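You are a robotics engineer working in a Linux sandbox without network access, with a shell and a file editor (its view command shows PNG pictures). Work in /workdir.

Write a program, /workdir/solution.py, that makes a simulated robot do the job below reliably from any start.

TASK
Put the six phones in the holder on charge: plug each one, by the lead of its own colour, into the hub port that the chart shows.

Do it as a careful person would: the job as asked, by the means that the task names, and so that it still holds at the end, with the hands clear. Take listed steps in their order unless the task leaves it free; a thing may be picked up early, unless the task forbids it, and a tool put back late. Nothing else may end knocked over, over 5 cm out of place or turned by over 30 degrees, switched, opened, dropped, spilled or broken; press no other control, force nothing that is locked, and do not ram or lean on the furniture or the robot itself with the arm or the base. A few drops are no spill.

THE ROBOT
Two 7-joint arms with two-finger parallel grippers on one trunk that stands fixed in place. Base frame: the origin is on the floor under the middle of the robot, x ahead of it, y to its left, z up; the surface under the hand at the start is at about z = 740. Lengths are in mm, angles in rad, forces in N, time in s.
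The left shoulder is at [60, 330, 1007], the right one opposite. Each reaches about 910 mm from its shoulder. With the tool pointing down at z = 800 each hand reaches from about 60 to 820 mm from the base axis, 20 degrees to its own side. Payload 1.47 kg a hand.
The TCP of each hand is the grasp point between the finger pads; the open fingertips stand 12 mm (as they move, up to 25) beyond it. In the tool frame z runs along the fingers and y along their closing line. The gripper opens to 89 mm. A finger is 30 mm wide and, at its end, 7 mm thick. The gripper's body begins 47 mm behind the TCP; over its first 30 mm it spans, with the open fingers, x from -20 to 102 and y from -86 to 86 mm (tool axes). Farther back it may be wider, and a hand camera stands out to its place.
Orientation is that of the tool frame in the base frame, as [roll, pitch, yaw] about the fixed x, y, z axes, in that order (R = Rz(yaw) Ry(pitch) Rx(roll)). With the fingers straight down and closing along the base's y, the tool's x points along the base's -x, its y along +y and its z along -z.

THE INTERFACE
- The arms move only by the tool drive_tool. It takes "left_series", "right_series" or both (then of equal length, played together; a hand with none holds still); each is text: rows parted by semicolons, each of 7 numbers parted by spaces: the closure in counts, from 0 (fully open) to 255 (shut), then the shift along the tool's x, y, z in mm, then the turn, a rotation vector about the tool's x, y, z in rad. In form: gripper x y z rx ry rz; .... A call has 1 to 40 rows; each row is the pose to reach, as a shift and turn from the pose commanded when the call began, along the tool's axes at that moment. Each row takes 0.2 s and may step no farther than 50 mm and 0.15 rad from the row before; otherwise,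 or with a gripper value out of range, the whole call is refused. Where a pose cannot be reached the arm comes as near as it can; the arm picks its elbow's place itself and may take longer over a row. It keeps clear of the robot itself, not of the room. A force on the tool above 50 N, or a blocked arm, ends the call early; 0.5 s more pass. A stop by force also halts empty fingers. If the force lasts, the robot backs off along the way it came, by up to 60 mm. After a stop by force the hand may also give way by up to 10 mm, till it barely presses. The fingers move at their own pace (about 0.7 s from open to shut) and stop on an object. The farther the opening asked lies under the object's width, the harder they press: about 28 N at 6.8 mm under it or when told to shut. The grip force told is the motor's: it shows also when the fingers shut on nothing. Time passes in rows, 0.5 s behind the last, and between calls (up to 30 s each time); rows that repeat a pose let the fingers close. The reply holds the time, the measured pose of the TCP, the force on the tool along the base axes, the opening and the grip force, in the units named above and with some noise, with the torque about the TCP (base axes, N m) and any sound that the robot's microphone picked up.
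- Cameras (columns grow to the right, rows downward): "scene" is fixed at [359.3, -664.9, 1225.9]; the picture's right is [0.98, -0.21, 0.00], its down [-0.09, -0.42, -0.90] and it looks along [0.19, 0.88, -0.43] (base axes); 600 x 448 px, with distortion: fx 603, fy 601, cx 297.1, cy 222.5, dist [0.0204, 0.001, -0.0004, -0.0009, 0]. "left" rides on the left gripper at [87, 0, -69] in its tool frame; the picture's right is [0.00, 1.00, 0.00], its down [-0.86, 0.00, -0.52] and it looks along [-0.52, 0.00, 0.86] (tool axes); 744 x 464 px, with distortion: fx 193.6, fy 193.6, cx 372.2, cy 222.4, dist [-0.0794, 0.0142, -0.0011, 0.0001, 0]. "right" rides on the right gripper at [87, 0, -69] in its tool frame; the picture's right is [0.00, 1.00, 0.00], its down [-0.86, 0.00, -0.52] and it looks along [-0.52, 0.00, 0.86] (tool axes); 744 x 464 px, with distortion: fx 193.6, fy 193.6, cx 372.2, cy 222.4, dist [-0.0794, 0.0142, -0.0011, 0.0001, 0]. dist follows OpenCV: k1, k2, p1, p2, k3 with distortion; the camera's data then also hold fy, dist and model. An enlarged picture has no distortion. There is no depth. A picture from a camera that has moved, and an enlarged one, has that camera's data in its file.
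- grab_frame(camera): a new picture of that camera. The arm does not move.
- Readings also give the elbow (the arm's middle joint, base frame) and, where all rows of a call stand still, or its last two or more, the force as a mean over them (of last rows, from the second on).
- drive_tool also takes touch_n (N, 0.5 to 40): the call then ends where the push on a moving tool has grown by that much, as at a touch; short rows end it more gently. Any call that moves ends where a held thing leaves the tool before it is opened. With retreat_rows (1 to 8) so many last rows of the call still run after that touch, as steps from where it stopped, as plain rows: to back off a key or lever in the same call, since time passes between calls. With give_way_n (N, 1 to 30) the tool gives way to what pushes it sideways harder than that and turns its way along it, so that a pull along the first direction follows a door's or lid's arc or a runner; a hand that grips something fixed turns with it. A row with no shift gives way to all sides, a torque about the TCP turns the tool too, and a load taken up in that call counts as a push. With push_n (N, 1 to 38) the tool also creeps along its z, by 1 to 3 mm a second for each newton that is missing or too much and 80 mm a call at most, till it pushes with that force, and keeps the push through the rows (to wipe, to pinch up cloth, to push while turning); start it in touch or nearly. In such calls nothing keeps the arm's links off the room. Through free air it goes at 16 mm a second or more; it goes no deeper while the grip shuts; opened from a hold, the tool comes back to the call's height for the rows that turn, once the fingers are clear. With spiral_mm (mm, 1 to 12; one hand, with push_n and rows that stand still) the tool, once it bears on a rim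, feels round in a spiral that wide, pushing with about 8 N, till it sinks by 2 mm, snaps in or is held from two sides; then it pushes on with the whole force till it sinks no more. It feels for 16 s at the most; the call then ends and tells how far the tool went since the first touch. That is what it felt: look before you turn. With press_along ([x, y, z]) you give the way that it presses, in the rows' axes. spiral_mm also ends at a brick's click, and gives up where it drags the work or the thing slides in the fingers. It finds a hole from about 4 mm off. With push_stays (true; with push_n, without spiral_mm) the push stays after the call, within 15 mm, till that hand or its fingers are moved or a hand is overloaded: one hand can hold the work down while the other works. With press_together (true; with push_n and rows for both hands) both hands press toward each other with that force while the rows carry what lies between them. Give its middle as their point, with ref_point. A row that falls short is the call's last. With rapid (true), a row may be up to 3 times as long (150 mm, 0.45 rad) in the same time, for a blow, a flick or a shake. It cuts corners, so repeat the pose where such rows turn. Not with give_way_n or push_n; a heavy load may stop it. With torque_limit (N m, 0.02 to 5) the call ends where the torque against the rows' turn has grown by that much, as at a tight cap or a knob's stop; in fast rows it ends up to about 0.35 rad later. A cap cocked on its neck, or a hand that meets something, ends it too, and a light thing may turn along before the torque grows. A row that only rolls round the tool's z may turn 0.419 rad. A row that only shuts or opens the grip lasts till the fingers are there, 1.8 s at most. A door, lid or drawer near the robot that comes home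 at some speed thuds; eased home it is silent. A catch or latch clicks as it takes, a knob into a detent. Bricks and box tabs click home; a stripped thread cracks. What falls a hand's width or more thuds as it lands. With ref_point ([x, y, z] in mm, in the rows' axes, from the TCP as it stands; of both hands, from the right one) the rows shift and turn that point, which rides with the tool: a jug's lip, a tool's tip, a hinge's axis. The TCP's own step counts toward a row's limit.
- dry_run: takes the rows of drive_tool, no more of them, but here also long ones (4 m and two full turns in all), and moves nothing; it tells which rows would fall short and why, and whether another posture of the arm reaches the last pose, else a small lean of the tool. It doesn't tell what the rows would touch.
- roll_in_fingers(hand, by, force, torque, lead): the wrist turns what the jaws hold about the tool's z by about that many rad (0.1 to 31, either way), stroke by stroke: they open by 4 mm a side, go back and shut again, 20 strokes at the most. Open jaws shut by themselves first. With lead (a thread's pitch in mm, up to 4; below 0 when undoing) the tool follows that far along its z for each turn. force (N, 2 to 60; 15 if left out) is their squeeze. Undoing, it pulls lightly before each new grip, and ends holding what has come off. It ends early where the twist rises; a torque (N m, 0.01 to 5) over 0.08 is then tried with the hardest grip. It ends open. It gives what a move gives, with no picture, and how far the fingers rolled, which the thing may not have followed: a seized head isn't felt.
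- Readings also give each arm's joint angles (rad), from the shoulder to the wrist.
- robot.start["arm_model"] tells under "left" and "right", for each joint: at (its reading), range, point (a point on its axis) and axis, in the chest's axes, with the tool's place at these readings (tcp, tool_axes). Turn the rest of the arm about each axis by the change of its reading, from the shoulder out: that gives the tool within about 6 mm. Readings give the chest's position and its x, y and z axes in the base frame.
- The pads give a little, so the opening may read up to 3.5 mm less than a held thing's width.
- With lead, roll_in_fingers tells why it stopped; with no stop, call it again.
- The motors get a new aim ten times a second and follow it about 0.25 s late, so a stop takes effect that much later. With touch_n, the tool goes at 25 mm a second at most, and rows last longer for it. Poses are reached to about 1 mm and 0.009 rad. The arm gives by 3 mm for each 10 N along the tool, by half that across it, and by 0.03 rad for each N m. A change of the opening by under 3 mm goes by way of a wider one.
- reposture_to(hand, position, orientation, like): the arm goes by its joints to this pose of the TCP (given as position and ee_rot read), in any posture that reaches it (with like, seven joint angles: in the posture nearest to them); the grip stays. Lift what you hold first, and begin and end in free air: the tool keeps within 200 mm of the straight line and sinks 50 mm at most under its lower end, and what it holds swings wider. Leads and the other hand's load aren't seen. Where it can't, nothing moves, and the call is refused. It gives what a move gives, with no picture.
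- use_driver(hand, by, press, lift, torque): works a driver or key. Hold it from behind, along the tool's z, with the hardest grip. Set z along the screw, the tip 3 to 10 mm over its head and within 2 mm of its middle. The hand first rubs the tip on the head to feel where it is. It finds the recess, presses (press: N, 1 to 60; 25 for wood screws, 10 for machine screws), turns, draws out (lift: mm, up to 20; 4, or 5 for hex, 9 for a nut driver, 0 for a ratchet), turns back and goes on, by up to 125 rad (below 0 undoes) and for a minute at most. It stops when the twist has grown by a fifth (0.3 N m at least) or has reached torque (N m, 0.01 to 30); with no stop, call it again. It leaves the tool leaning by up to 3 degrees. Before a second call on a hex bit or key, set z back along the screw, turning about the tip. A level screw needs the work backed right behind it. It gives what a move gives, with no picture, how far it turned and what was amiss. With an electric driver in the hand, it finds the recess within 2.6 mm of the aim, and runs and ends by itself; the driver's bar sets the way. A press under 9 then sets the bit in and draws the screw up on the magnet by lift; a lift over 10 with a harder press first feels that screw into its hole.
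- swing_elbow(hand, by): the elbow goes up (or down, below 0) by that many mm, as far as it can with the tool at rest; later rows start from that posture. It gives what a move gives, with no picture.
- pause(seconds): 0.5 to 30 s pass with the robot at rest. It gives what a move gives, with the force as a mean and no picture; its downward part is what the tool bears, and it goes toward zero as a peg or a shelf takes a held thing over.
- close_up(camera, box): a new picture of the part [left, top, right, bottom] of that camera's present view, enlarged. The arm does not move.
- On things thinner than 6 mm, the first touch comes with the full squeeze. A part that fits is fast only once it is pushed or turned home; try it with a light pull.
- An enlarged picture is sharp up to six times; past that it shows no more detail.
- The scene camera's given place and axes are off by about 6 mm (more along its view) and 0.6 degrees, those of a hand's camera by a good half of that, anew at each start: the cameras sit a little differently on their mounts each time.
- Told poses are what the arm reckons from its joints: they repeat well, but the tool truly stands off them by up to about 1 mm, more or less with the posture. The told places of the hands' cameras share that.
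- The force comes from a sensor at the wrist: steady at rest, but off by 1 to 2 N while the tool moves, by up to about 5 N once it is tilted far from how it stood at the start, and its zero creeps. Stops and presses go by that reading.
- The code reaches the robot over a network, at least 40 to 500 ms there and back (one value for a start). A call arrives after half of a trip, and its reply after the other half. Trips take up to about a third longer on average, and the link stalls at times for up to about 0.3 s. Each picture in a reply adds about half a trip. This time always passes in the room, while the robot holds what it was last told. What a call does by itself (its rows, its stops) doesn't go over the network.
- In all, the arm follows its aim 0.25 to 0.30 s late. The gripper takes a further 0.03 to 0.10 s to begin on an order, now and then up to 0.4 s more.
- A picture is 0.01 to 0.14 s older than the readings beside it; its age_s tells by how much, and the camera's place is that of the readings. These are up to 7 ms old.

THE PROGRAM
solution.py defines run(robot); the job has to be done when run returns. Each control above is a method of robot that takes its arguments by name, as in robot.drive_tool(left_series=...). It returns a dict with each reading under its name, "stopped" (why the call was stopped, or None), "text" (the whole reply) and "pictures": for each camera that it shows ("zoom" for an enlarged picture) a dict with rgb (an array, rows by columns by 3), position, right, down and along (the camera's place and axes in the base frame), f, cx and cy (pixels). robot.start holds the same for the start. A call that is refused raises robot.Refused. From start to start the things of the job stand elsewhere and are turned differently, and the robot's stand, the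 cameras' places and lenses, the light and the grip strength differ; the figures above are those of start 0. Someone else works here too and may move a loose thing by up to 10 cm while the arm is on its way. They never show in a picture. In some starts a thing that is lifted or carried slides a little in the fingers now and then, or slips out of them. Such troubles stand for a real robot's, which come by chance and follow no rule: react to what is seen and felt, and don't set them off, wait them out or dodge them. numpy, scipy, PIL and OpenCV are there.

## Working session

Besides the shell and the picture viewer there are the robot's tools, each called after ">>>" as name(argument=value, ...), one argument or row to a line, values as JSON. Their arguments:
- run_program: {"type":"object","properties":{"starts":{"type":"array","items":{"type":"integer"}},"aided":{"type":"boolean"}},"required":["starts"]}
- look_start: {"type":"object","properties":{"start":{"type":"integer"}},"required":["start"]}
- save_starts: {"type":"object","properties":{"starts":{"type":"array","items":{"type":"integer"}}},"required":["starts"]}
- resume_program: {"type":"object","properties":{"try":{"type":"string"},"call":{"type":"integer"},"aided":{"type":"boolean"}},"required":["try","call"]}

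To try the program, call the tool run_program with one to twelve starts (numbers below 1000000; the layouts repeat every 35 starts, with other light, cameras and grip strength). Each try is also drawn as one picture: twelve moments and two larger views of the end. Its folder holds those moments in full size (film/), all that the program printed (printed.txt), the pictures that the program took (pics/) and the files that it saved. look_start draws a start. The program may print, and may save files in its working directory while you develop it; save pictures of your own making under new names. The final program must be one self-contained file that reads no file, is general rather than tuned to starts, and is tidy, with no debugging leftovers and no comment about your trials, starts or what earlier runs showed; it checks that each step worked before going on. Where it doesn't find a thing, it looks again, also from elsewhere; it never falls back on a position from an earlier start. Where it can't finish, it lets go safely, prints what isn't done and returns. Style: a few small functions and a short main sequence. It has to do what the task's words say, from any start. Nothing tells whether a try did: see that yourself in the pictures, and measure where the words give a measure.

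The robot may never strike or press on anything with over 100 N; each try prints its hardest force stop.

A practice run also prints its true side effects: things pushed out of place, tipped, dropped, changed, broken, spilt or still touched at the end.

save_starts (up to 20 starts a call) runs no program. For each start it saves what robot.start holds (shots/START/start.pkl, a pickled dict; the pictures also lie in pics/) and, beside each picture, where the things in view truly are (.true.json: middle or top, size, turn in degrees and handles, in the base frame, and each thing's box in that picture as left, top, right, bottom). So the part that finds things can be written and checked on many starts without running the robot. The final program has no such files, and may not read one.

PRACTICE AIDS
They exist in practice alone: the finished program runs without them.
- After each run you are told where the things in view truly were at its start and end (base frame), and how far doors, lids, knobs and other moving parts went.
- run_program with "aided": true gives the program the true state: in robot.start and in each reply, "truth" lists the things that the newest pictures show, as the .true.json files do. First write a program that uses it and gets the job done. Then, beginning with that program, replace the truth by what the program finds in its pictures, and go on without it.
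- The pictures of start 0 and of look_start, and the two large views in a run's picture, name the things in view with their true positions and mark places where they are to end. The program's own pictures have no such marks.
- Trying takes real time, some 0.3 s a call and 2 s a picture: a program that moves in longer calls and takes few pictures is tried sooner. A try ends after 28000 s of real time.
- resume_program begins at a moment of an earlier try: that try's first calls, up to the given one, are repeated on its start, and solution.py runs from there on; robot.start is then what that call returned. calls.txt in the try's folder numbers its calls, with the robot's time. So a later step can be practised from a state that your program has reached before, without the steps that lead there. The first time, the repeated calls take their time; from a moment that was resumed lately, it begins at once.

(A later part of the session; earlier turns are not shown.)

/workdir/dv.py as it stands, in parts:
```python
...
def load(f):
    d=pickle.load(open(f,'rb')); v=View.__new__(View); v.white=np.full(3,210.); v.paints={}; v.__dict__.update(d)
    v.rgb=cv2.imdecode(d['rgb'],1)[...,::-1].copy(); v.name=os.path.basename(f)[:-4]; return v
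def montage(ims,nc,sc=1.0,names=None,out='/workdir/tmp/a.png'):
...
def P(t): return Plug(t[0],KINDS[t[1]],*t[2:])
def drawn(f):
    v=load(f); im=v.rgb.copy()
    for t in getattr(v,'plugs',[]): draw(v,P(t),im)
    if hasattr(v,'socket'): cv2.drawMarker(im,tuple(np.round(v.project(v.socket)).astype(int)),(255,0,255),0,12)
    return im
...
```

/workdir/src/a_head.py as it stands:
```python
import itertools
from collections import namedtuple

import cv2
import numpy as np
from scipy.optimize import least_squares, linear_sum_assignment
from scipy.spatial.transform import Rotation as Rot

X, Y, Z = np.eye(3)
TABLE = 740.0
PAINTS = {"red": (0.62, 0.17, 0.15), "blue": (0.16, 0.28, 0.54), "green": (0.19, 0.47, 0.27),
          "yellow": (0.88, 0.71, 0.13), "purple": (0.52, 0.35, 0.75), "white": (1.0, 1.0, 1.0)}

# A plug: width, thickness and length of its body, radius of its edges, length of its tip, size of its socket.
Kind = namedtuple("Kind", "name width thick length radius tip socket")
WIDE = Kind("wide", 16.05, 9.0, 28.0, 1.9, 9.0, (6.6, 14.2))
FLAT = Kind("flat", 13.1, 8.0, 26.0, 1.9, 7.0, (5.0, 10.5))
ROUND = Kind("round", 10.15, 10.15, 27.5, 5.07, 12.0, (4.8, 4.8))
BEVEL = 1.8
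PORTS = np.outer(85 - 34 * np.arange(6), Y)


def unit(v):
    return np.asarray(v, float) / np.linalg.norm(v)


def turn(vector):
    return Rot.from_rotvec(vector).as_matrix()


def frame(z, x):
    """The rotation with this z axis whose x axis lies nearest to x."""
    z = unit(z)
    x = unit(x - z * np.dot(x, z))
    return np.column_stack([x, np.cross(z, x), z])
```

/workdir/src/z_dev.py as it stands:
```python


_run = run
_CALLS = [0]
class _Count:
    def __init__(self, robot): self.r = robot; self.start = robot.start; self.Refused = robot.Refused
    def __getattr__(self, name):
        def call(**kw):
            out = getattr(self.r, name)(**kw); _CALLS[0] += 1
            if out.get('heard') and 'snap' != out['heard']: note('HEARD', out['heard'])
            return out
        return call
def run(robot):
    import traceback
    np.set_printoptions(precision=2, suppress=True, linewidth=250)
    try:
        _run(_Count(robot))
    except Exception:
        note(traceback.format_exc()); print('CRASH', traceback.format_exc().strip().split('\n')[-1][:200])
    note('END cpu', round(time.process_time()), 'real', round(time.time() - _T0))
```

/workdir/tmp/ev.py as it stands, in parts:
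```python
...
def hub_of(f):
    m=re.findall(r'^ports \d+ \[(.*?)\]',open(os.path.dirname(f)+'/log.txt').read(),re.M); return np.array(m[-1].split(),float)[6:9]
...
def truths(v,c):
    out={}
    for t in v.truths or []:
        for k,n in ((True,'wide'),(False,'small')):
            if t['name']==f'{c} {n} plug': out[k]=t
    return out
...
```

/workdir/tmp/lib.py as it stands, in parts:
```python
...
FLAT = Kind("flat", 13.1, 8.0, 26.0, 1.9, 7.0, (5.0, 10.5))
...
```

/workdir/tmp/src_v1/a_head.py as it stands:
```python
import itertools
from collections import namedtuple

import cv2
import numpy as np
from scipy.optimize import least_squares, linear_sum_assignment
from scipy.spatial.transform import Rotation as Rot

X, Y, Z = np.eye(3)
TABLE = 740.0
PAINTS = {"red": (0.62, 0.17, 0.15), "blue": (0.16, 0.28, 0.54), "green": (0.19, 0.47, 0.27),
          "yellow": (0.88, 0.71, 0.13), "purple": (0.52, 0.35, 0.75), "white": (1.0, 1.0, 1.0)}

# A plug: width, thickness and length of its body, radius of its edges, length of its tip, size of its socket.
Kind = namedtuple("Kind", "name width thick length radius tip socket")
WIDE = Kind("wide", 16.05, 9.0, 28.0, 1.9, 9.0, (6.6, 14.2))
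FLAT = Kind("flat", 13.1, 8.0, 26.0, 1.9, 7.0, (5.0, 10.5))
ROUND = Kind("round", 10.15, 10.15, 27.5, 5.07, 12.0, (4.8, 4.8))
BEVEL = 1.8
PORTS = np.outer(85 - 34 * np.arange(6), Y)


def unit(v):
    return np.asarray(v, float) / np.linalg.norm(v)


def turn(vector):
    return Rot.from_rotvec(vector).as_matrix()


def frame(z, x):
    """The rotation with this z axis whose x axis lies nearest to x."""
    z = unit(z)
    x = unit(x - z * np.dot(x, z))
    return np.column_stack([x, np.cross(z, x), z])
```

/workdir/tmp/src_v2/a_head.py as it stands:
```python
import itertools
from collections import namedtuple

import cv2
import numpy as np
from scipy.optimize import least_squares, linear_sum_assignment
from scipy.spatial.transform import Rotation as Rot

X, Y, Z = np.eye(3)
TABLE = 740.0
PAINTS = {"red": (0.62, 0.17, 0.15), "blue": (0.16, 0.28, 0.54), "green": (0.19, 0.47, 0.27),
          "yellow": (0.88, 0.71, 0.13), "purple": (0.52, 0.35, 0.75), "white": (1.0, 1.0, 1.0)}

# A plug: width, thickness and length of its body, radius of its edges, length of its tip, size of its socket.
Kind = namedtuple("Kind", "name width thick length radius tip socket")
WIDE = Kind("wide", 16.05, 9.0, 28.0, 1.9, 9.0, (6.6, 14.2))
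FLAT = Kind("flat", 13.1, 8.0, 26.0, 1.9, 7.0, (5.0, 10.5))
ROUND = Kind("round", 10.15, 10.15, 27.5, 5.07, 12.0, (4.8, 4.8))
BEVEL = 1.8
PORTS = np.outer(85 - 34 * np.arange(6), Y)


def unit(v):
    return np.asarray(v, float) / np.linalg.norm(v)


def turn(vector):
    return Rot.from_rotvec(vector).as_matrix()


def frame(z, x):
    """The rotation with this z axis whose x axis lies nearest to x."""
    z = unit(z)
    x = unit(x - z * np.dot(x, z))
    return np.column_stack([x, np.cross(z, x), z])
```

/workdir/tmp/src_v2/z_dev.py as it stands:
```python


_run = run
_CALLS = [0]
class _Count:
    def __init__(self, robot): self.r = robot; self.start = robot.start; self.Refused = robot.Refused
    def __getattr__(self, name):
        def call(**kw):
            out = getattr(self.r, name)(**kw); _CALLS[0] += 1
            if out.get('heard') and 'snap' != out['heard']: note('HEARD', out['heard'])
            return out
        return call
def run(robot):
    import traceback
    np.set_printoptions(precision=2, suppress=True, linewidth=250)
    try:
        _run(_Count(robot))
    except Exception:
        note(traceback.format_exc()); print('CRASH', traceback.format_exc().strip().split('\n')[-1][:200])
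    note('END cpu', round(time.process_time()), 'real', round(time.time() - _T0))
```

```bash
cd /workdir && export PYTHONPATH=$PYTHONPATH:/workdir:/workdir/tmp; python3 - <<'E'
from dv import *
fs=[];nm=[]
for f in sorted(glob.glob('runs/016_start*/*_close_*.pkl')):
    d=pickle.load(open(f,'rb')); p=P(d['plugs'][0])
    if p.kind is FLAT and 0.1<p.score<0.45: fs.append(f); nm.append(f"{f.split('/')[1][9:]}:{os.path.basename(f)[:3]} {p.score:.2f}")
print(len(fs)); k=list(range(0,len(fs),max(1,len(fs)//24)))[:24]
montage([drawn(fs[i])[:,120:624] for i in k],6,0.48,[nm[i] for i in k])
E
```

```text
37
```

View /workdir/tmp/a.png

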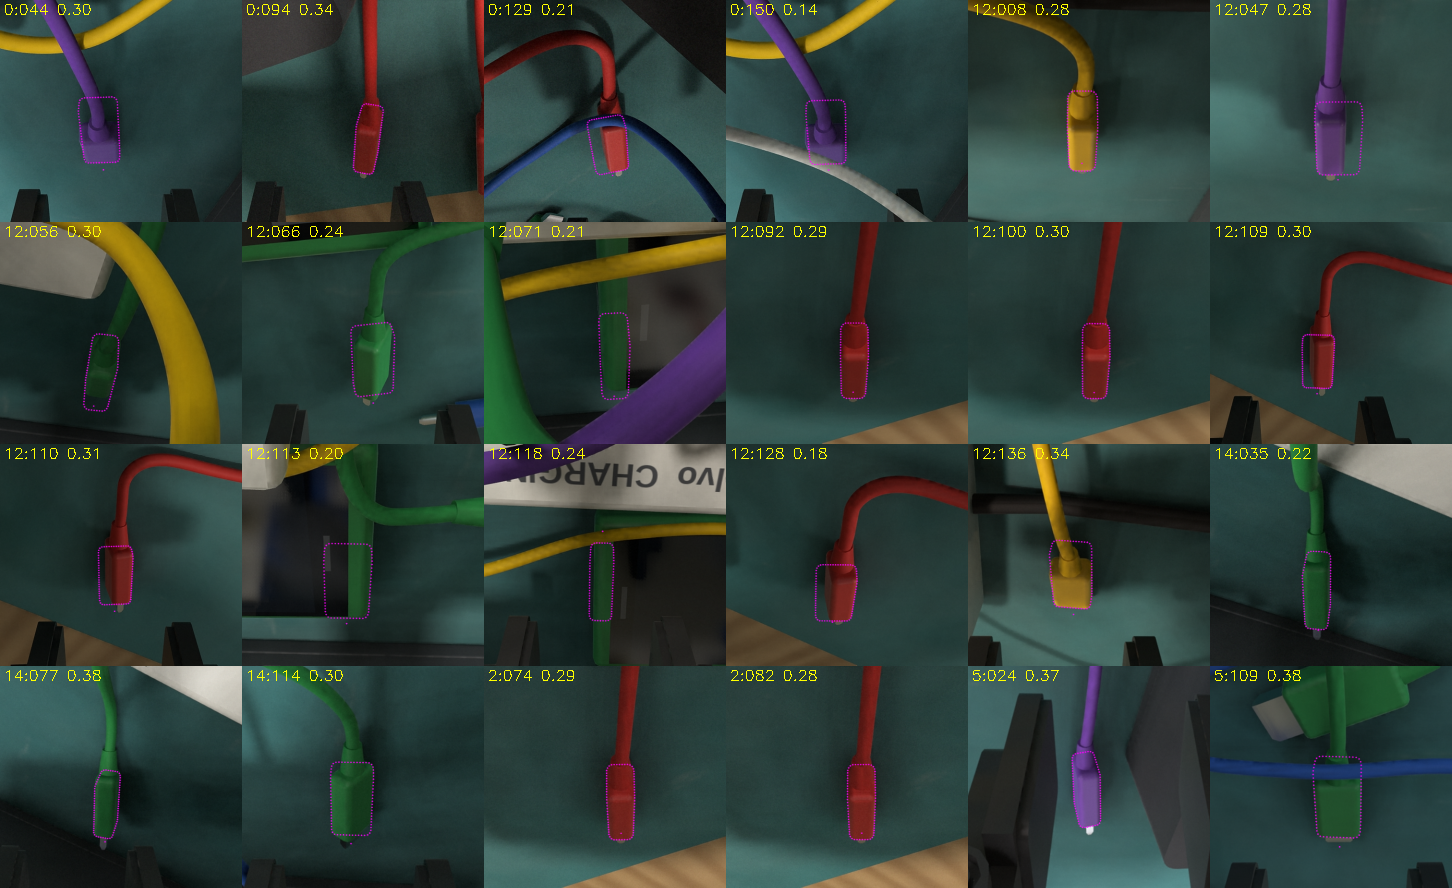

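```bash
cd /workdir && export PYTHONPATH=$PYTHONPATH:/workdir:/workdir/tmp; cat > tmp/st.py <<'E'
"""how the small plug lies at the first search after the hub end was seated"""
from ev import *
ims=[];nm=[]
for c in sys.argv[2].split(','):
  out=[]
  for d in sorted(glob.glob(f'runs/{sys.argv[1]}_start*')):
    fs=sorted(glob.glob(d+f'/*_{c}.pkl')); k=next((i for i,f in enumerate(fs) if 'seated' in f and i+1<len(fs) and 'search' in fs[i+1]),None)
    if k is None: continue
    v=load(fs[k+1]); t=truths(v,c).get(False); hub=hub_of(fs[k+1]); st=d.split('start')[1]
    if t: out.append(f"{st}:({t['centre'][0]-hub[0]:.0f},{t['centre'][1]-hub[1]:.0f}) h{(t['yaw']+270)%360-180:.0f} t{t['tilt']} z{t['foot_top_z'][0]-740:.0f}-{t['foot_top_z'][1]-740:.0f}")
    ims.append(v.rgb); nm.append(f'{st} {c}')
  print(c,' | '.join(out))
montage(ims,5,0.41,nm)
E
python3 tmp/st.py 016 red,blue,white >/tmp/o; cat /tmp/o; python3 tmp/st.py 016 yellow,green,purple
```

```text
red 0:(82,161) h-105 t90 z0-13 | 12:(60,271) h-133 t90 z0-13 | 14:(105,239) h-152 t90 z0-13 | 2:(78,276) h55 t90 z0-13 | 7:(79,269) h52 t90 z0-13 | 8:(153,261) h-121 t90 z0-14 | 9:(37,266) h-122 t90 z0-13
blue 0:(76,189) h156 t90 z0-10 | 12:(28,171) h-165 t90 z-2-12 | 14:(-54,255) h-137 t70 z-3-23 | 2:(109,196) h-172 t90 z-1-11 | 7:(63,194) h-163 t90 z-1-11 | 8:(68,187) h-169 t90 z-1-11 | 9:(77,187) h-168 t90 z0-10
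white 0:(75,-242) h-56 t90 z-1-11 | 12:(72,-241) h-59 t90 z-1-11 | 14:(29,-222) h-55 t90 z-1-11 | 2:(21,-258) h-64 t88 z-2-13 | 5:(104,-324) h122 t90 z-2-12 | 7:(57,-266) h-40 t90 z-1-11 | 8:(88,-207) h-40 t90 z-1-11 | 9:(88,-188) h-48 t90 z0-10
yellow 0:(-81,-30) h-127 t90 z0-8 | 12:(82,-109) h-173 t90 z0-13 | 14:(6,-187) h-79 t90 z0-8 | 2:(45,-150) h-12 t90 z0-8 | 5:(74,-169) h-28 t90 z0-8 | 7:(112,-35) h8 t90 z0-8 | 8:(68,-115) h-6 t90 z0-8 | 9:(-43,-124) h-140 t90 z0-13
green 12:(77,122) h-99 t69 z-2-26 | 14:(93,70) h116 t107 z-3-22 | 2:(78,107) h151 t90 z0-8 | 7:(77,86) h5 t97 z-1-15 | 8:(72,58) h150 t8 z-1-43 | 9:(39,143) h-164 t90 z0-9
purple 
```

View /workdir/tmp/a.png

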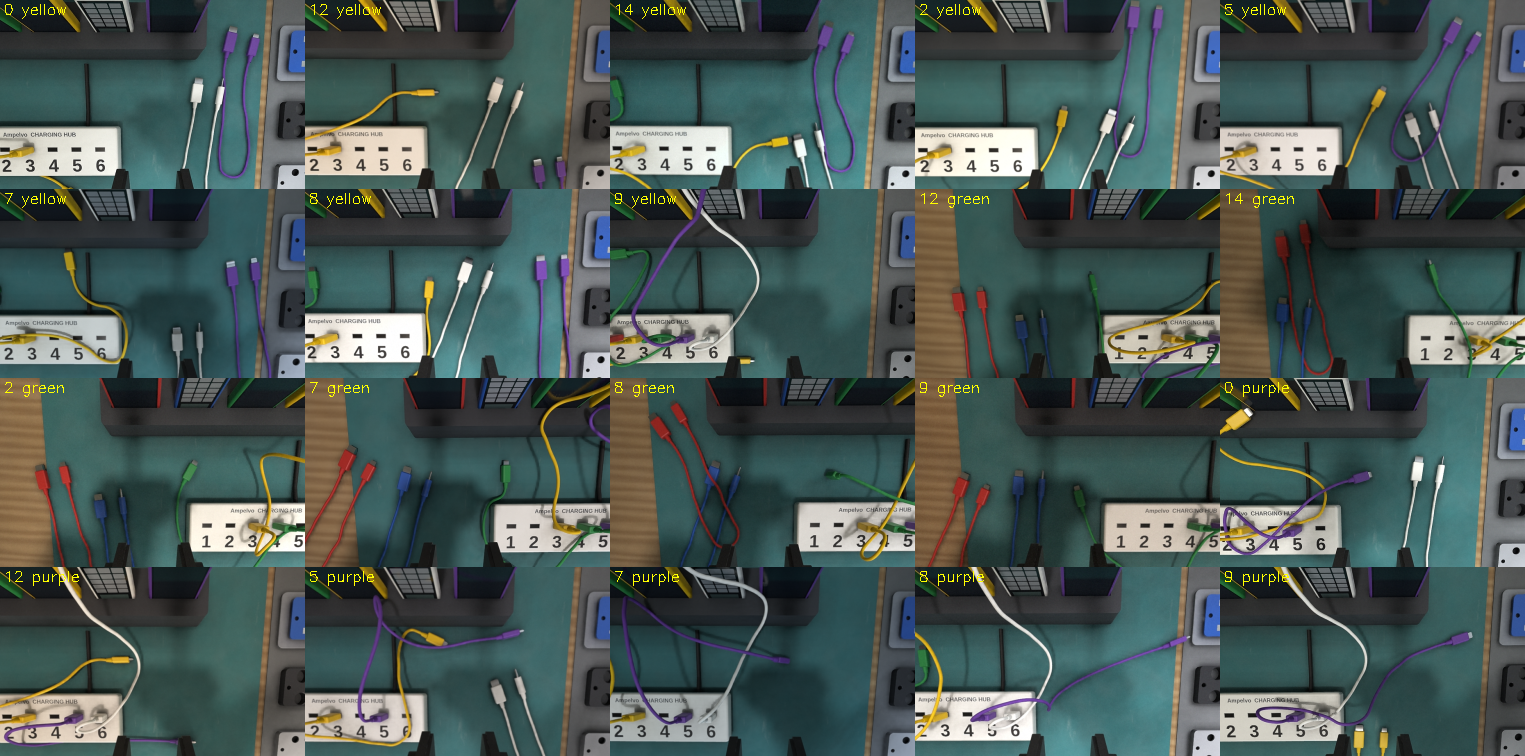

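```bash
cd /workdir && wc -l src/*.py && cat mk.sh
```

```text
   37 src/a_head.py
  210 src/b_arm.py
   74 src/c_view.py
   44 src/d_bench.py
  119 src/d_hub.py
   30 src/dev.py
  151 src/e_plug.py
  124 src/f_survey.py
  143 src/g_pick.py
  154 src/h_seat.py
   35 src/y_main.py
   20 src/z_dev.py
 1141 total
#!/bin/bash
cd /workdir; cat src/a_head.py src/dev.py src/[b-y]_*.py $1 src/z_dev.py > solution.py; python3 -m py_compile solution.py
```

```bash
cd /workdir && cat src/a_head.py src/b_arm.py src/c_view.py src/dev.py src/z_dev.py
```

```text
import itertools
from collections import namedtuple

import cv2
import numpy as np
from scipy.optimize import least_squares, linear_sum_assignment
from scipy.spatial.transform import Rotation as Rot

X, Y, Z = np.eye(3)
TABLE = 740.0
PAINTS = {"red": (0.62, 0.17, 0.15), "blue": (0.16, 0.28, 0.54), "green": (0.19, 0.47, 0.27),
          "yellow": (0.88, 0.71, 0.13), "purple": (0.52, 0.35, 0.75), "white": (1.0, 1.0, 1.0)}

# A plug: width, thickness and length of its body, radius of its edges, length of its tip, size of its socket.
Kind = namedtuple("Kind", "name width thick length radius tip socket")
WIDE = Kind("wide", 16.05, 9.0, 28.0, 1.9, 9.0, (6.6, 14.2))
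FLAT = Kind("flat", 13.1, 8.0, 26.0, 1.9, 7.0, (5.0, 10.5))
ROUND = Kind("round", 10.15, 10.15, 27.5, 5.07, 12.0, (4.8, 4.8))
BEVEL = 1.8
PORTS = np.outer(85 - 34 * np.arange(6), Y)


def unit(v):
    return np.asarray(v, float) / np.linalg.norm(v)


def turn(vector):
    return Rot.from_rotvec(vector).as_matrix()


def frame(z, x):
    """The rotation with this z axis whose x axis lies nearest to x."""
    z = unit(z)
    x = unit(x - z * np.dot(x, z))
    return np.column_stack([x, np.cross(z, x), z])


class Chain:
    """Kinematics of one arm."""

    def __init__(self, start, side):
        model = start["arm_model"][side]
        chest, origin = np.array(start["chest axes"]).T, np.array(start["chest position"])
        self.zero, self.range = np.array(model["at"]), np.array(model["range"])
        self.range[3] = 0.75, 3.08  # The elbow is kept from being stretched out or folded up.
        self.points = np.array(model["point"]) @ chest.T + origin
        self.axes = np.array([unit(chest @ a) for a in model["axis"]])
        self.tcp, self.tool = chest @ model["tcp"] + origin, chest @ np.array(model["tool_axes"]).T

    def forward(self, q):
        """The TCP, the tool's axes and each joint's point and axis, for one posture or an array of them."""
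        steps = turn(((q - self.zero)[..., None] * self.axes).reshape(-1, 3)).reshape(*q.shape, 3, 3)
        R, t, points, axes = np.broadcast_to(np.eye(3), (*q.shape[:-1], 3, 3)), 0, [], []
        for point, axis, step in zip(self.points, self.axes, np.moveaxis(steps, -3, 0)):
            points.append(R @ point + t)
            axes.append(R @ axis)
            R = R @ step
            t = points[-1] - R @ point
        return R @ self.tcp + t, R @ self.tool, np.array(points), np.array(axes)

    def inverse(self, p, R, seed, wall):
        """Joints near the seed for a pose, clear of their limits and of the wall, and how far they miss it."""
        q, low, high = seed.copy(), self.range[:, 0] + 0.3, self.range[:, 1] - 0.3
        stay = np.array([1, 1, 4, 1, 1, 1, 1.0])
        for _ in range(60):
            at, tool, points, axes = self.forward(q)
            miss = np.r_[p - at, 300 * Rot.from_matrix(R @ tool.T).as_rotvec()]
            J = np.vstack([np.cross(axes, at - points).T, 300 * axes.T])
            over = np.clip(q, low, high) - q
            elbow = points[3] + 100 * axes[3]
            outward, beyond = np.cross(axes, elbow - points)[:, 1] * (np.arange(7) < 3), elbow[1] + 75 - wall
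            H = J.T @ J + np.diag(stay + 400 * (over != 0) + 30) + 0.01 * np.outer(outward, outward) * (beyond > 0)
            step = np.linalg.solve(H, J.T @ miss + stay * (seed - q) + 400 * over - 0.01 * outward * max(beyond, 0))
            q = q + step * min(1, 0.4 / np.abs(step).max())
            if np.abs(step).max() < 1e-3:
                break
        return q, np.linalg.norm(miss)

    def legal(self, q):
        return (q > self.range[:, 0] + 0.12).all() and (q < self.range[:, 1] - 0.12).all()

    def strain(self, q):
        """How awkward a posture is: near a limit, wrist straight, elbow low or far out."""
        elbow = self.forward(q)[2][3]
        room = np.minimum(q - self.range[:, 0], self.range[:, 1] - q)
        shortfalls = [*(6 * (0.45 - room)), 8 * (0.4 - abs(q[5])), (1080 - elbow[2]) / 50, (abs(elbow[1]) - 400) / 25]
        return np.sum(np.maximum(shortfalls, 0) ** 2) + 0.2 * q[2] ** 2

    def postures(self, p, R, wall):
        """All distinct postures that reach a pose."""
        wrist = p - 247 * R[:, 2] - self.points[0]
        heading, found = np.arctan2(wrist[1], wrist[0]) * self.axes[0, 2], []
        wrists = (0, 1), (0, -0.7), (1.7, 0.9), (-1.7, 0.9)
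        arms = [(swivel, 0.3, *wrist) for swivel in (0, 0.9, -0.9) for wrist in wrists] + [(-1.1, 1, -2.3, 0.6), (1.1, 1, 2.3, 0.6)]
        for swivel, q2, q5, q6 in arms:
            seed = np.array([heading - swivel, q2, swivel, 1.9, q5, q6, 0])
            _, tool, _, axes = self.forward(seed)
            roll = np.arctan2(np.cross(tool[:, 0], R[:, 0]) @ axes[6], tool[:, 0] @ R[:, 0])
            for seed[6] in [roll] + [roll - 2 * np.pi * np.sign(roll)] * int(abs(roll) > 2.3):
                q, miss = self.inverse(p, R, seed, wall)
                if miss < 2.5 and self.legal(q) and all(np.abs(q - other).max() > 0.4 for other in found):
                    found.append(q)
        return found

    def balls(self, q, opening):
        """Middles and radii of balls that cover the hand, the wrist and the elbow."""
        p, R, points, axes = self.forward(q)
        middles, radii = hand_balls(p, R, opening)
        arm = [points[5] + 45 * axes[5], points[5] - 45 * axes[5], (points[3] + 2 * points[5]) / 3,
               points[3], points[3] + 100 * axes[3]]
        return np.concatenate([middles, np.stack(arm, -2)], -2), np.r_[radii, 45, 45, 55, 55, 55]

    def effort(self, q0, q1):
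        """How much the joints and the tool turn between two postures."""
        tools = Rot.from_matrix(self.forward(np.linspace(q0, q1, 9))[1])
        return 0.05 * np.abs(q1 - q0).sum() + 0.5 * (tools[1:] * tools[:-1].inv()).magnitude().sum()


def between(postures, count):
    """The postures with so many steps from each to the next."""
    return np.vstack([np.linspace(a, b, count, endpoint=False) for a, b in zip(postures, postures[1:])] + [postures[-1]])


def hand_balls(p, R, opening):
    half = opening / 2
    side = [(11, half + 3.5, 20, 4), (-11, half + 3.5, 20, 4), (8, half + 7, 8, 7.5), (-8, half + 7, 8, 7.5),
            (0, half + 6, -16, 14), (0, 0.7 * half + 44, -42, 12), (0, 26, -68, 27), (0, 20, -115, 34)]
    balls = np.array([(x, s * y, z, r) for x, y, z, r in side for s in (1, -1)]
                     + [(-40, 0, -98, 24), (95, 0, -80, 24), (0, 0, -175, 45), (0, 0, -247, 45)])
    return p[..., None, :] + balls[:, :3] @ R.swapaxes(-1, -2), balls[:, 3]


class Hand:
    """One arm with its gripper and camera."""

    def __init__(self, robot, side, bench):
        self.robot, self.side, self.bench, self.chain = robot, side, bench, Chain(robot.start, side)
        self.sign, self.closure = 1 if side == "left" else -1, 0
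        self.mount, self.white = np.zeros(6), np.full(3, 210.0)
        self.read(robot.start)
        self.lens = robot.start["pictures"][side]
        eye, axes = View(self.lens, self).told
        self.camera = self.R.T @ (eye - self.p), self.R.T @ axes

    def read(self, reply):
        get = lambda name: np.array(reply[f"{self.side}_{name}"], float)
        self.p, self.R = get("position"), Rot.from_euler("xyz", get("ee_rot")).as_matrix()
        self.q, self.force, self.width = get("joint angles"), get("force"), float(get("width"))
        self.stopped, self.heard = reply["stopped"], reply.get("heard") or ""
        self.reply = reply #DEV

    def move(self, p=None, R=None, opening=None, step=35.0, rest=0, **options):
        """A straight move of the TCP, after which `rest` rows stand still."""
        if opening is not None:
            self.closure = int(np.clip(round(255 * (1 - opening / 88.7)), 0, 255))
        shift = np.zeros(3) if p is None else self.R.T @ (p - self.p)
        spin = np.zeros(3) if R is None else Rot.from_matrix(self.R.T @ R).as_rotvec()
        count = int(min(40 - rest, max(np.linalg.norm(shift) / step, np.linalg.norm(spin) / 0.14) + 1))
        shares = [*np.linspace(0, 1, count + 1)[1:], *[1] * rest]
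        rows = [f"{self.closure} " + " ".join(f"{v:.4f}" for v in s * np.r_[shift, spin]) for s in shares]
        self.read(self.robot.drive_tool(**{f"{self.side}_series": "; ".join(rows)}, **options))
        log('move', self, p, R, options) #DEV

    def room(self, q):
        """How far each part of the arm stays from the solid things on the bench, and from the finished leads."""
        middles, radii = self.chain.balls(q, self.width)
        solid = np.minimum(distance(middles, self.bench.boxes), middles[..., 2] - TABLE)
        return np.array([solid, distance(middles, self.bench.arches)]) - radii

    def reaches(self, p, R, q, margin, parts=slice(None)):
        """Whether the arm gets from a posture to a pose nearby, and keeps so far from solid things there."""
        q, miss = self.chain.inverse(p, R, q, self.bench.wall)
        return miss < 3 and self.chain.legal(q) and self.room(q)[0, parts].min() > margin

    def route(self, goal, arch):
        """Postures on a clear way to a goal posture, on which the TCP arches up by about so much; or None."""
        shares, chain = np.linspace(0, 1, 7)[:, None], self.chain
        line = self.q + shares * (goal - self.q)
        start, finish = chain.forward(line[[0, -1]])[0]
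        wanted = start + shares * (finish - start) + 4 * arch * shares * (1 - shares) * Z
        least = np.minimum(self.room(line[[0, -1]]).min(1, keepdims=True), 22) - 8
        bent = lambda v: line + np.pad(v.reshape(-1, 7), ((1, 1), (0, 0)))

        def costs(v):
            q = bent(v)
            tight = np.maximum(least + 6 - self.room(between(q, 3)), 0)
            beyond = q - np.clip(q, chain.range[:, 0] + 0.12, chain.range[:, 1] - 0.12)
            terms = np.diff(q, axis=0), (chain.forward(q)[0] - wanted) / 200, tight / 10, 10 * beyond
            return np.concatenate([term.ravel() for term in terms])

        def direct(q):
            stray = np.linalg.norm(chain.forward(np.linspace(q[0], q[-1], len(q)))[0] - chain.forward(q)[0], axis=1)
            return stray.max() < 35 and (self.room(np.linspace(q[0], q[-1], 6 * len(q))) > least).all()

        easy = direct(line) and np.linalg.norm(chain.forward(line)[0] - wanted, axis=1).max() < 45
        q = line if easy else bent(least_squares(costs, np.zeros(35), max_nfev=12, ftol=0.01).x)
        route = []
        while len(q) > 1:
            stop = next((i for i in range(len(q) - 1, 0, -1) if direct(q[:i + 1])), None)
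            if stop is None:
                return None
            route.append(q[stop])
            q = q[stop:]
        return route

    def reposture(self, q, pose=None, splits=3):
        """One move by the joints, in halves if it is refused as a whole; tells whether it got there."""
        p, R = pose or self.chain.forward(q)[:2]
        try:
            self.read(self.robot.reposture_to(hand=self.side, position=p.tolist(), like=q.tolist(),
                                              orientation=Rot.from_matrix(R).as_euler("xyz").tolist()))
        except self.robot.Refused:
            note('REFUSED', splits, self.q, q) #DEV
            return splits > 0 and self.reposture((self.q + q) / 2, None, splits - 1) and self.reposture(q, pose, splits - 1)
        log('repo', self, p, R, np.round(q - self.q, 2)) #DEV
        return not self.stopped

    def travel(self, p, R, goals=None):
        """A move through free air to a pose; tells whether it got there."""
        goals = self.chain.postures(p, R, self.bench.wall) if goals is None else goals
        goals = [q for q in goals if self.room(q)[0].min() > 3]
        for goal in sorted(goals, key=lambda q: self.chain.strain(q) + self.chain.effort(self.q, q))[:3]:
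            route = self.route(goal, 0) or self.route(goal, 150)
            if not route: note('NOROUTE', self.side, self.q, goal) #DEV
            if route and all(self.reposture(q) for q in route[:-1]) and self.reposture(goal, (p, R)):
                return True
        note('NOTRAVEL', self.side, p, R.ravel(), len(goals)) #DEV
        return False

    def aim(self, eye, target, up=X):
        """Carries the camera to a place from which it looks at a target."""
        R = frame(target - eye, np.cross(target - eye, up)) @ self.camera[1].T
        return self.travel(eye - R @ self.camera[0], R)

    def look(self, points, margin=6):
        """An enlarged picture that holds the given points."""
        whole = View(self.lens, self)
        whole.told = self.p + self.R @ self.camera[0], self.R @ self.camera[1]
        pixels, size = whole.place(self.mount).project(points), np.array(whole.rgb.shape[1::-1], float)
        half = size * np.clip(np.max((np.ptp(pixels, axis=0) / 2 + margin) / size), 1 / 12, 0.4)
        middle = np.clip((pixels.min(0) + pixels.max(0)) / 2, half, size - half)
        box = [int(round(v)) for v in (*(middle - half), *(middle + half))]
        reply = self.robot.close_up(camera=self.side, box=box)
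        self.reply = {**self.reply, 'truth': reply.get('truth')} #DEV
        return View(reply["pictures"]["zoom"], self)


class View:
    """A picture of a hand's camera, placed with the correction of that camera's mount."""

    def __init__(self, picture, hand):
        self.rgb, self.white, self.paints = np.asarray(picture["rgb"]), hand.white, {}
        self.focal = np.array([picture["f"], picture.get("fy", picture["f"])])
        self.centre = np.array([picture["cx"], picture["cy"]])
        self.dist = np.array(picture.get("dist", np.zeros(5)), float)
        self.told = np.array(picture["position"]), np.column_stack([picture[k] for k in ("right", "down", "along")])
        self.place(hand.mount)
        self.tool, self.mount, self.truths = (hand.p.copy(), hand.R.copy()), hand.mount.copy(), hand.reply.get('truth') #DEV

    def place(self, mount):
        self.eye, self.axes = self.told[0] + self.told[1] @ mount[:3], self.told[1] @ turn(mount[3:])
        return self

    def project(self, points):
        local = (np.asarray(points, float) - self.eye) @ self.axes
        xy = local[..., :2] / np.maximum(local[..., 2:], 1)
        r2 = np.minimum((xy ** 2).sum(-1, keepdims=True), 9)
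        k1, k2, p1, p2, _ = self.dist
        xy = xy * (1 + k1 * r2 + k2 * r2 ** 2 + 2 * (xy @ [p2, p1])[..., None]) + r2 * [p2, p1]
        return xy * self.focal + self.centre

    def ray(self, point):
        return unit(point - self.eye)

    def shows(self, points):
        pixels = self.project(points)
        return ((pixels > 0) & (pixels < self.rgb.shape[1::-1])).all(-1)

    def sample(self, points, image):
        return pick(image, self.project(points))

    def paint(self, colour):
        """For each pixel about 1 where it shows that colour, and about 0 elsewhere."""
        if colour not in self.paints:
            rgb = cv2.GaussianBlur(self.rgb.astype(np.float32), (0, 0), 0.7) / self.white
            light = rgb.mean(-1)
            tint = (rgb - light[..., None]) / (light[..., None] + 0.04)
            if colour == "white":
                amount = light * (2.9 - 5.4 * np.linalg.norm(tint, axis=-1)) - 0.5
            else:
                hue = np.array(PAINTS[colour]) / np.mean(PAINTS[colour]) - 1
                along, across = tint @ unit(hue), tint @ unit(np.cross(hue, np.ones(3)))
                amount = (along - 1.3 * abs(across)) / np.linalg.norm(hue) * 1.4
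            self.paints[colour] = np.clip(amount, 0, 1).astype(np.float32)
        return self.paints[colour]


def pick(image, pixels):
    flat = pixels.reshape(-1, pixels.shape[-2], 2).astype(np.float32)
    values = cv2.remap(image, flat, None, cv2.INTER_LINEAR, borderMode=cv2.BORDER_REPLICATE)
    return values.reshape(pixels.shape[:-1] + image.shape[2:])


def sheet(middle, half_height, half_width, step, up=X, left=Y):
    """A grid of points in a plane, laid out like a picture of it."""
    rows = step * np.arange(round(half_height / step), -round(half_height / step) - 1, -1)[:, None, None]
    columns = step * np.arange(round(half_width / step), -round(half_width / step) - 1, -1)[None, :, None]
    return middle + rows * up + columns * left


def best_match(image, pattern, grid):
    """The grid point on which a pattern fits the image best, and how well."""
    _, score, _, (column, row) = cv2.minMaxLoc(cv2.matchTemplate(image, pattern, cv2.TM_CCOEFF_NORMED))
    return grid[row + pattern.shape[0] // 2, column + pattern.shape[1] // 2], score


def around(middle, *half):
    """The corners of a box."""
    return middle + np.array(list(itertools.product(*[(-h, h) for h in half])))


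import pickle, time
_T0 = time.time()
_LOG = open('log.txt', 'w') if __name__ != 'lib' else None
def note(*a):
    print(*a, file=_LOG, flush=True)
def log(kind, h, p, R, extra=''):
    e = '' if R is None else np.round(Rot.from_matrix(h.R.T @ R).as_rotvec(), 3)
    note(f"  {kind} {h.side[0]} t={h.reply['t']} rt={time.time()-_T0:.0f} p={h.p} err={'' if p is None else np.round(h.p - p, 1)} {e} F={h.force} w={h.width} q={np.round(h.q,2)} {extra}", (h.stopped or '')[:160], *[f'{k}: {v}' for k, v in h.reply.items() if not k.startswith(('left', 'right', 'chest', 'text', 'truth', 'stopped', 'pictures', 'arm_model')) and k != 't'])
def dump(name, v, **kw):
    d = dict(v.__dict__); d['paints'] = {}; ok, d['rgb'] = cv2.imencode('.png', v.rgb[..., ::-1]); d.update(kw)
    for k in ('plugs',):
        if k in d: d[k] = [(p.colour, p.kind.name, p.at, p.axes, p.score) for p in d[k]]
    if 'guess' in d: p = d['guess']; d['guess'] = (p.colour, p.kind.name, p.at, p.axes, p.score)
    pickle.dump(d, open(name + '.pkl', 'wb'))


_N = [0]
def tag():
    _N[0] += 1
    return f'{_N[0]:03d}'
def brief(p):
    a = p.axes[:, 0]
    return f"{p.colour} {p.kind.name} {np.round(p.at, 1)} yaw={np.degrees(np.arctan2(a[1], a[0])):.0f} dip={np.degrees(np.arcsin(-a[2])):.0f} roll={np.degrees(np.arcsin(p.axes[2, 1])):.0f} s={p.score:.2f}"
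def truth_of(view, p, hand=None):
    for t in (hand.reply.get('truth') if hand else view.truths) or []:
        if t['name'] == f"{p.colour} {'wide' if p.kind is WIDE else 'small'} plug":
            return f"TRUE {t['centre']} yaw {t['yaw']} tilt {t['tilt']} z {t['foot_top_z']}" + ('' if hand else f" err {np.round(p.at + p.axes[:, 0] * (p.kind.tip - t['size'][2] / 2) - t['centre'], 1)}")
    return ''




_run = run
_CALLS = [0]
class _Count:
    def __init__(self, robot): self.r = robot; self.start = robot.start; self.Refused = robot.Refused
    def __getattr__(self, name):
        def call(**kw):
            out = getattr(self.r, name)(**kw); _CALLS[0] += 1
            if out.get('heard') and 'snap' != out['heard']: note('HEARD', out['heard'])
            return out
        return call
def run(robot):
    import traceback
    np.set_printoptions(precision=2, suppress=True, linewidth=250)
    try:
        _run(_Count(robot))
    except Exception:
        note(traceback.format_exc()); print('CRASH', traceback.format_exc().strip().split('\n')[-1][:200])
    note('END cpu', round(time.process_time()), 'real', round(time.time() - _T0))
```

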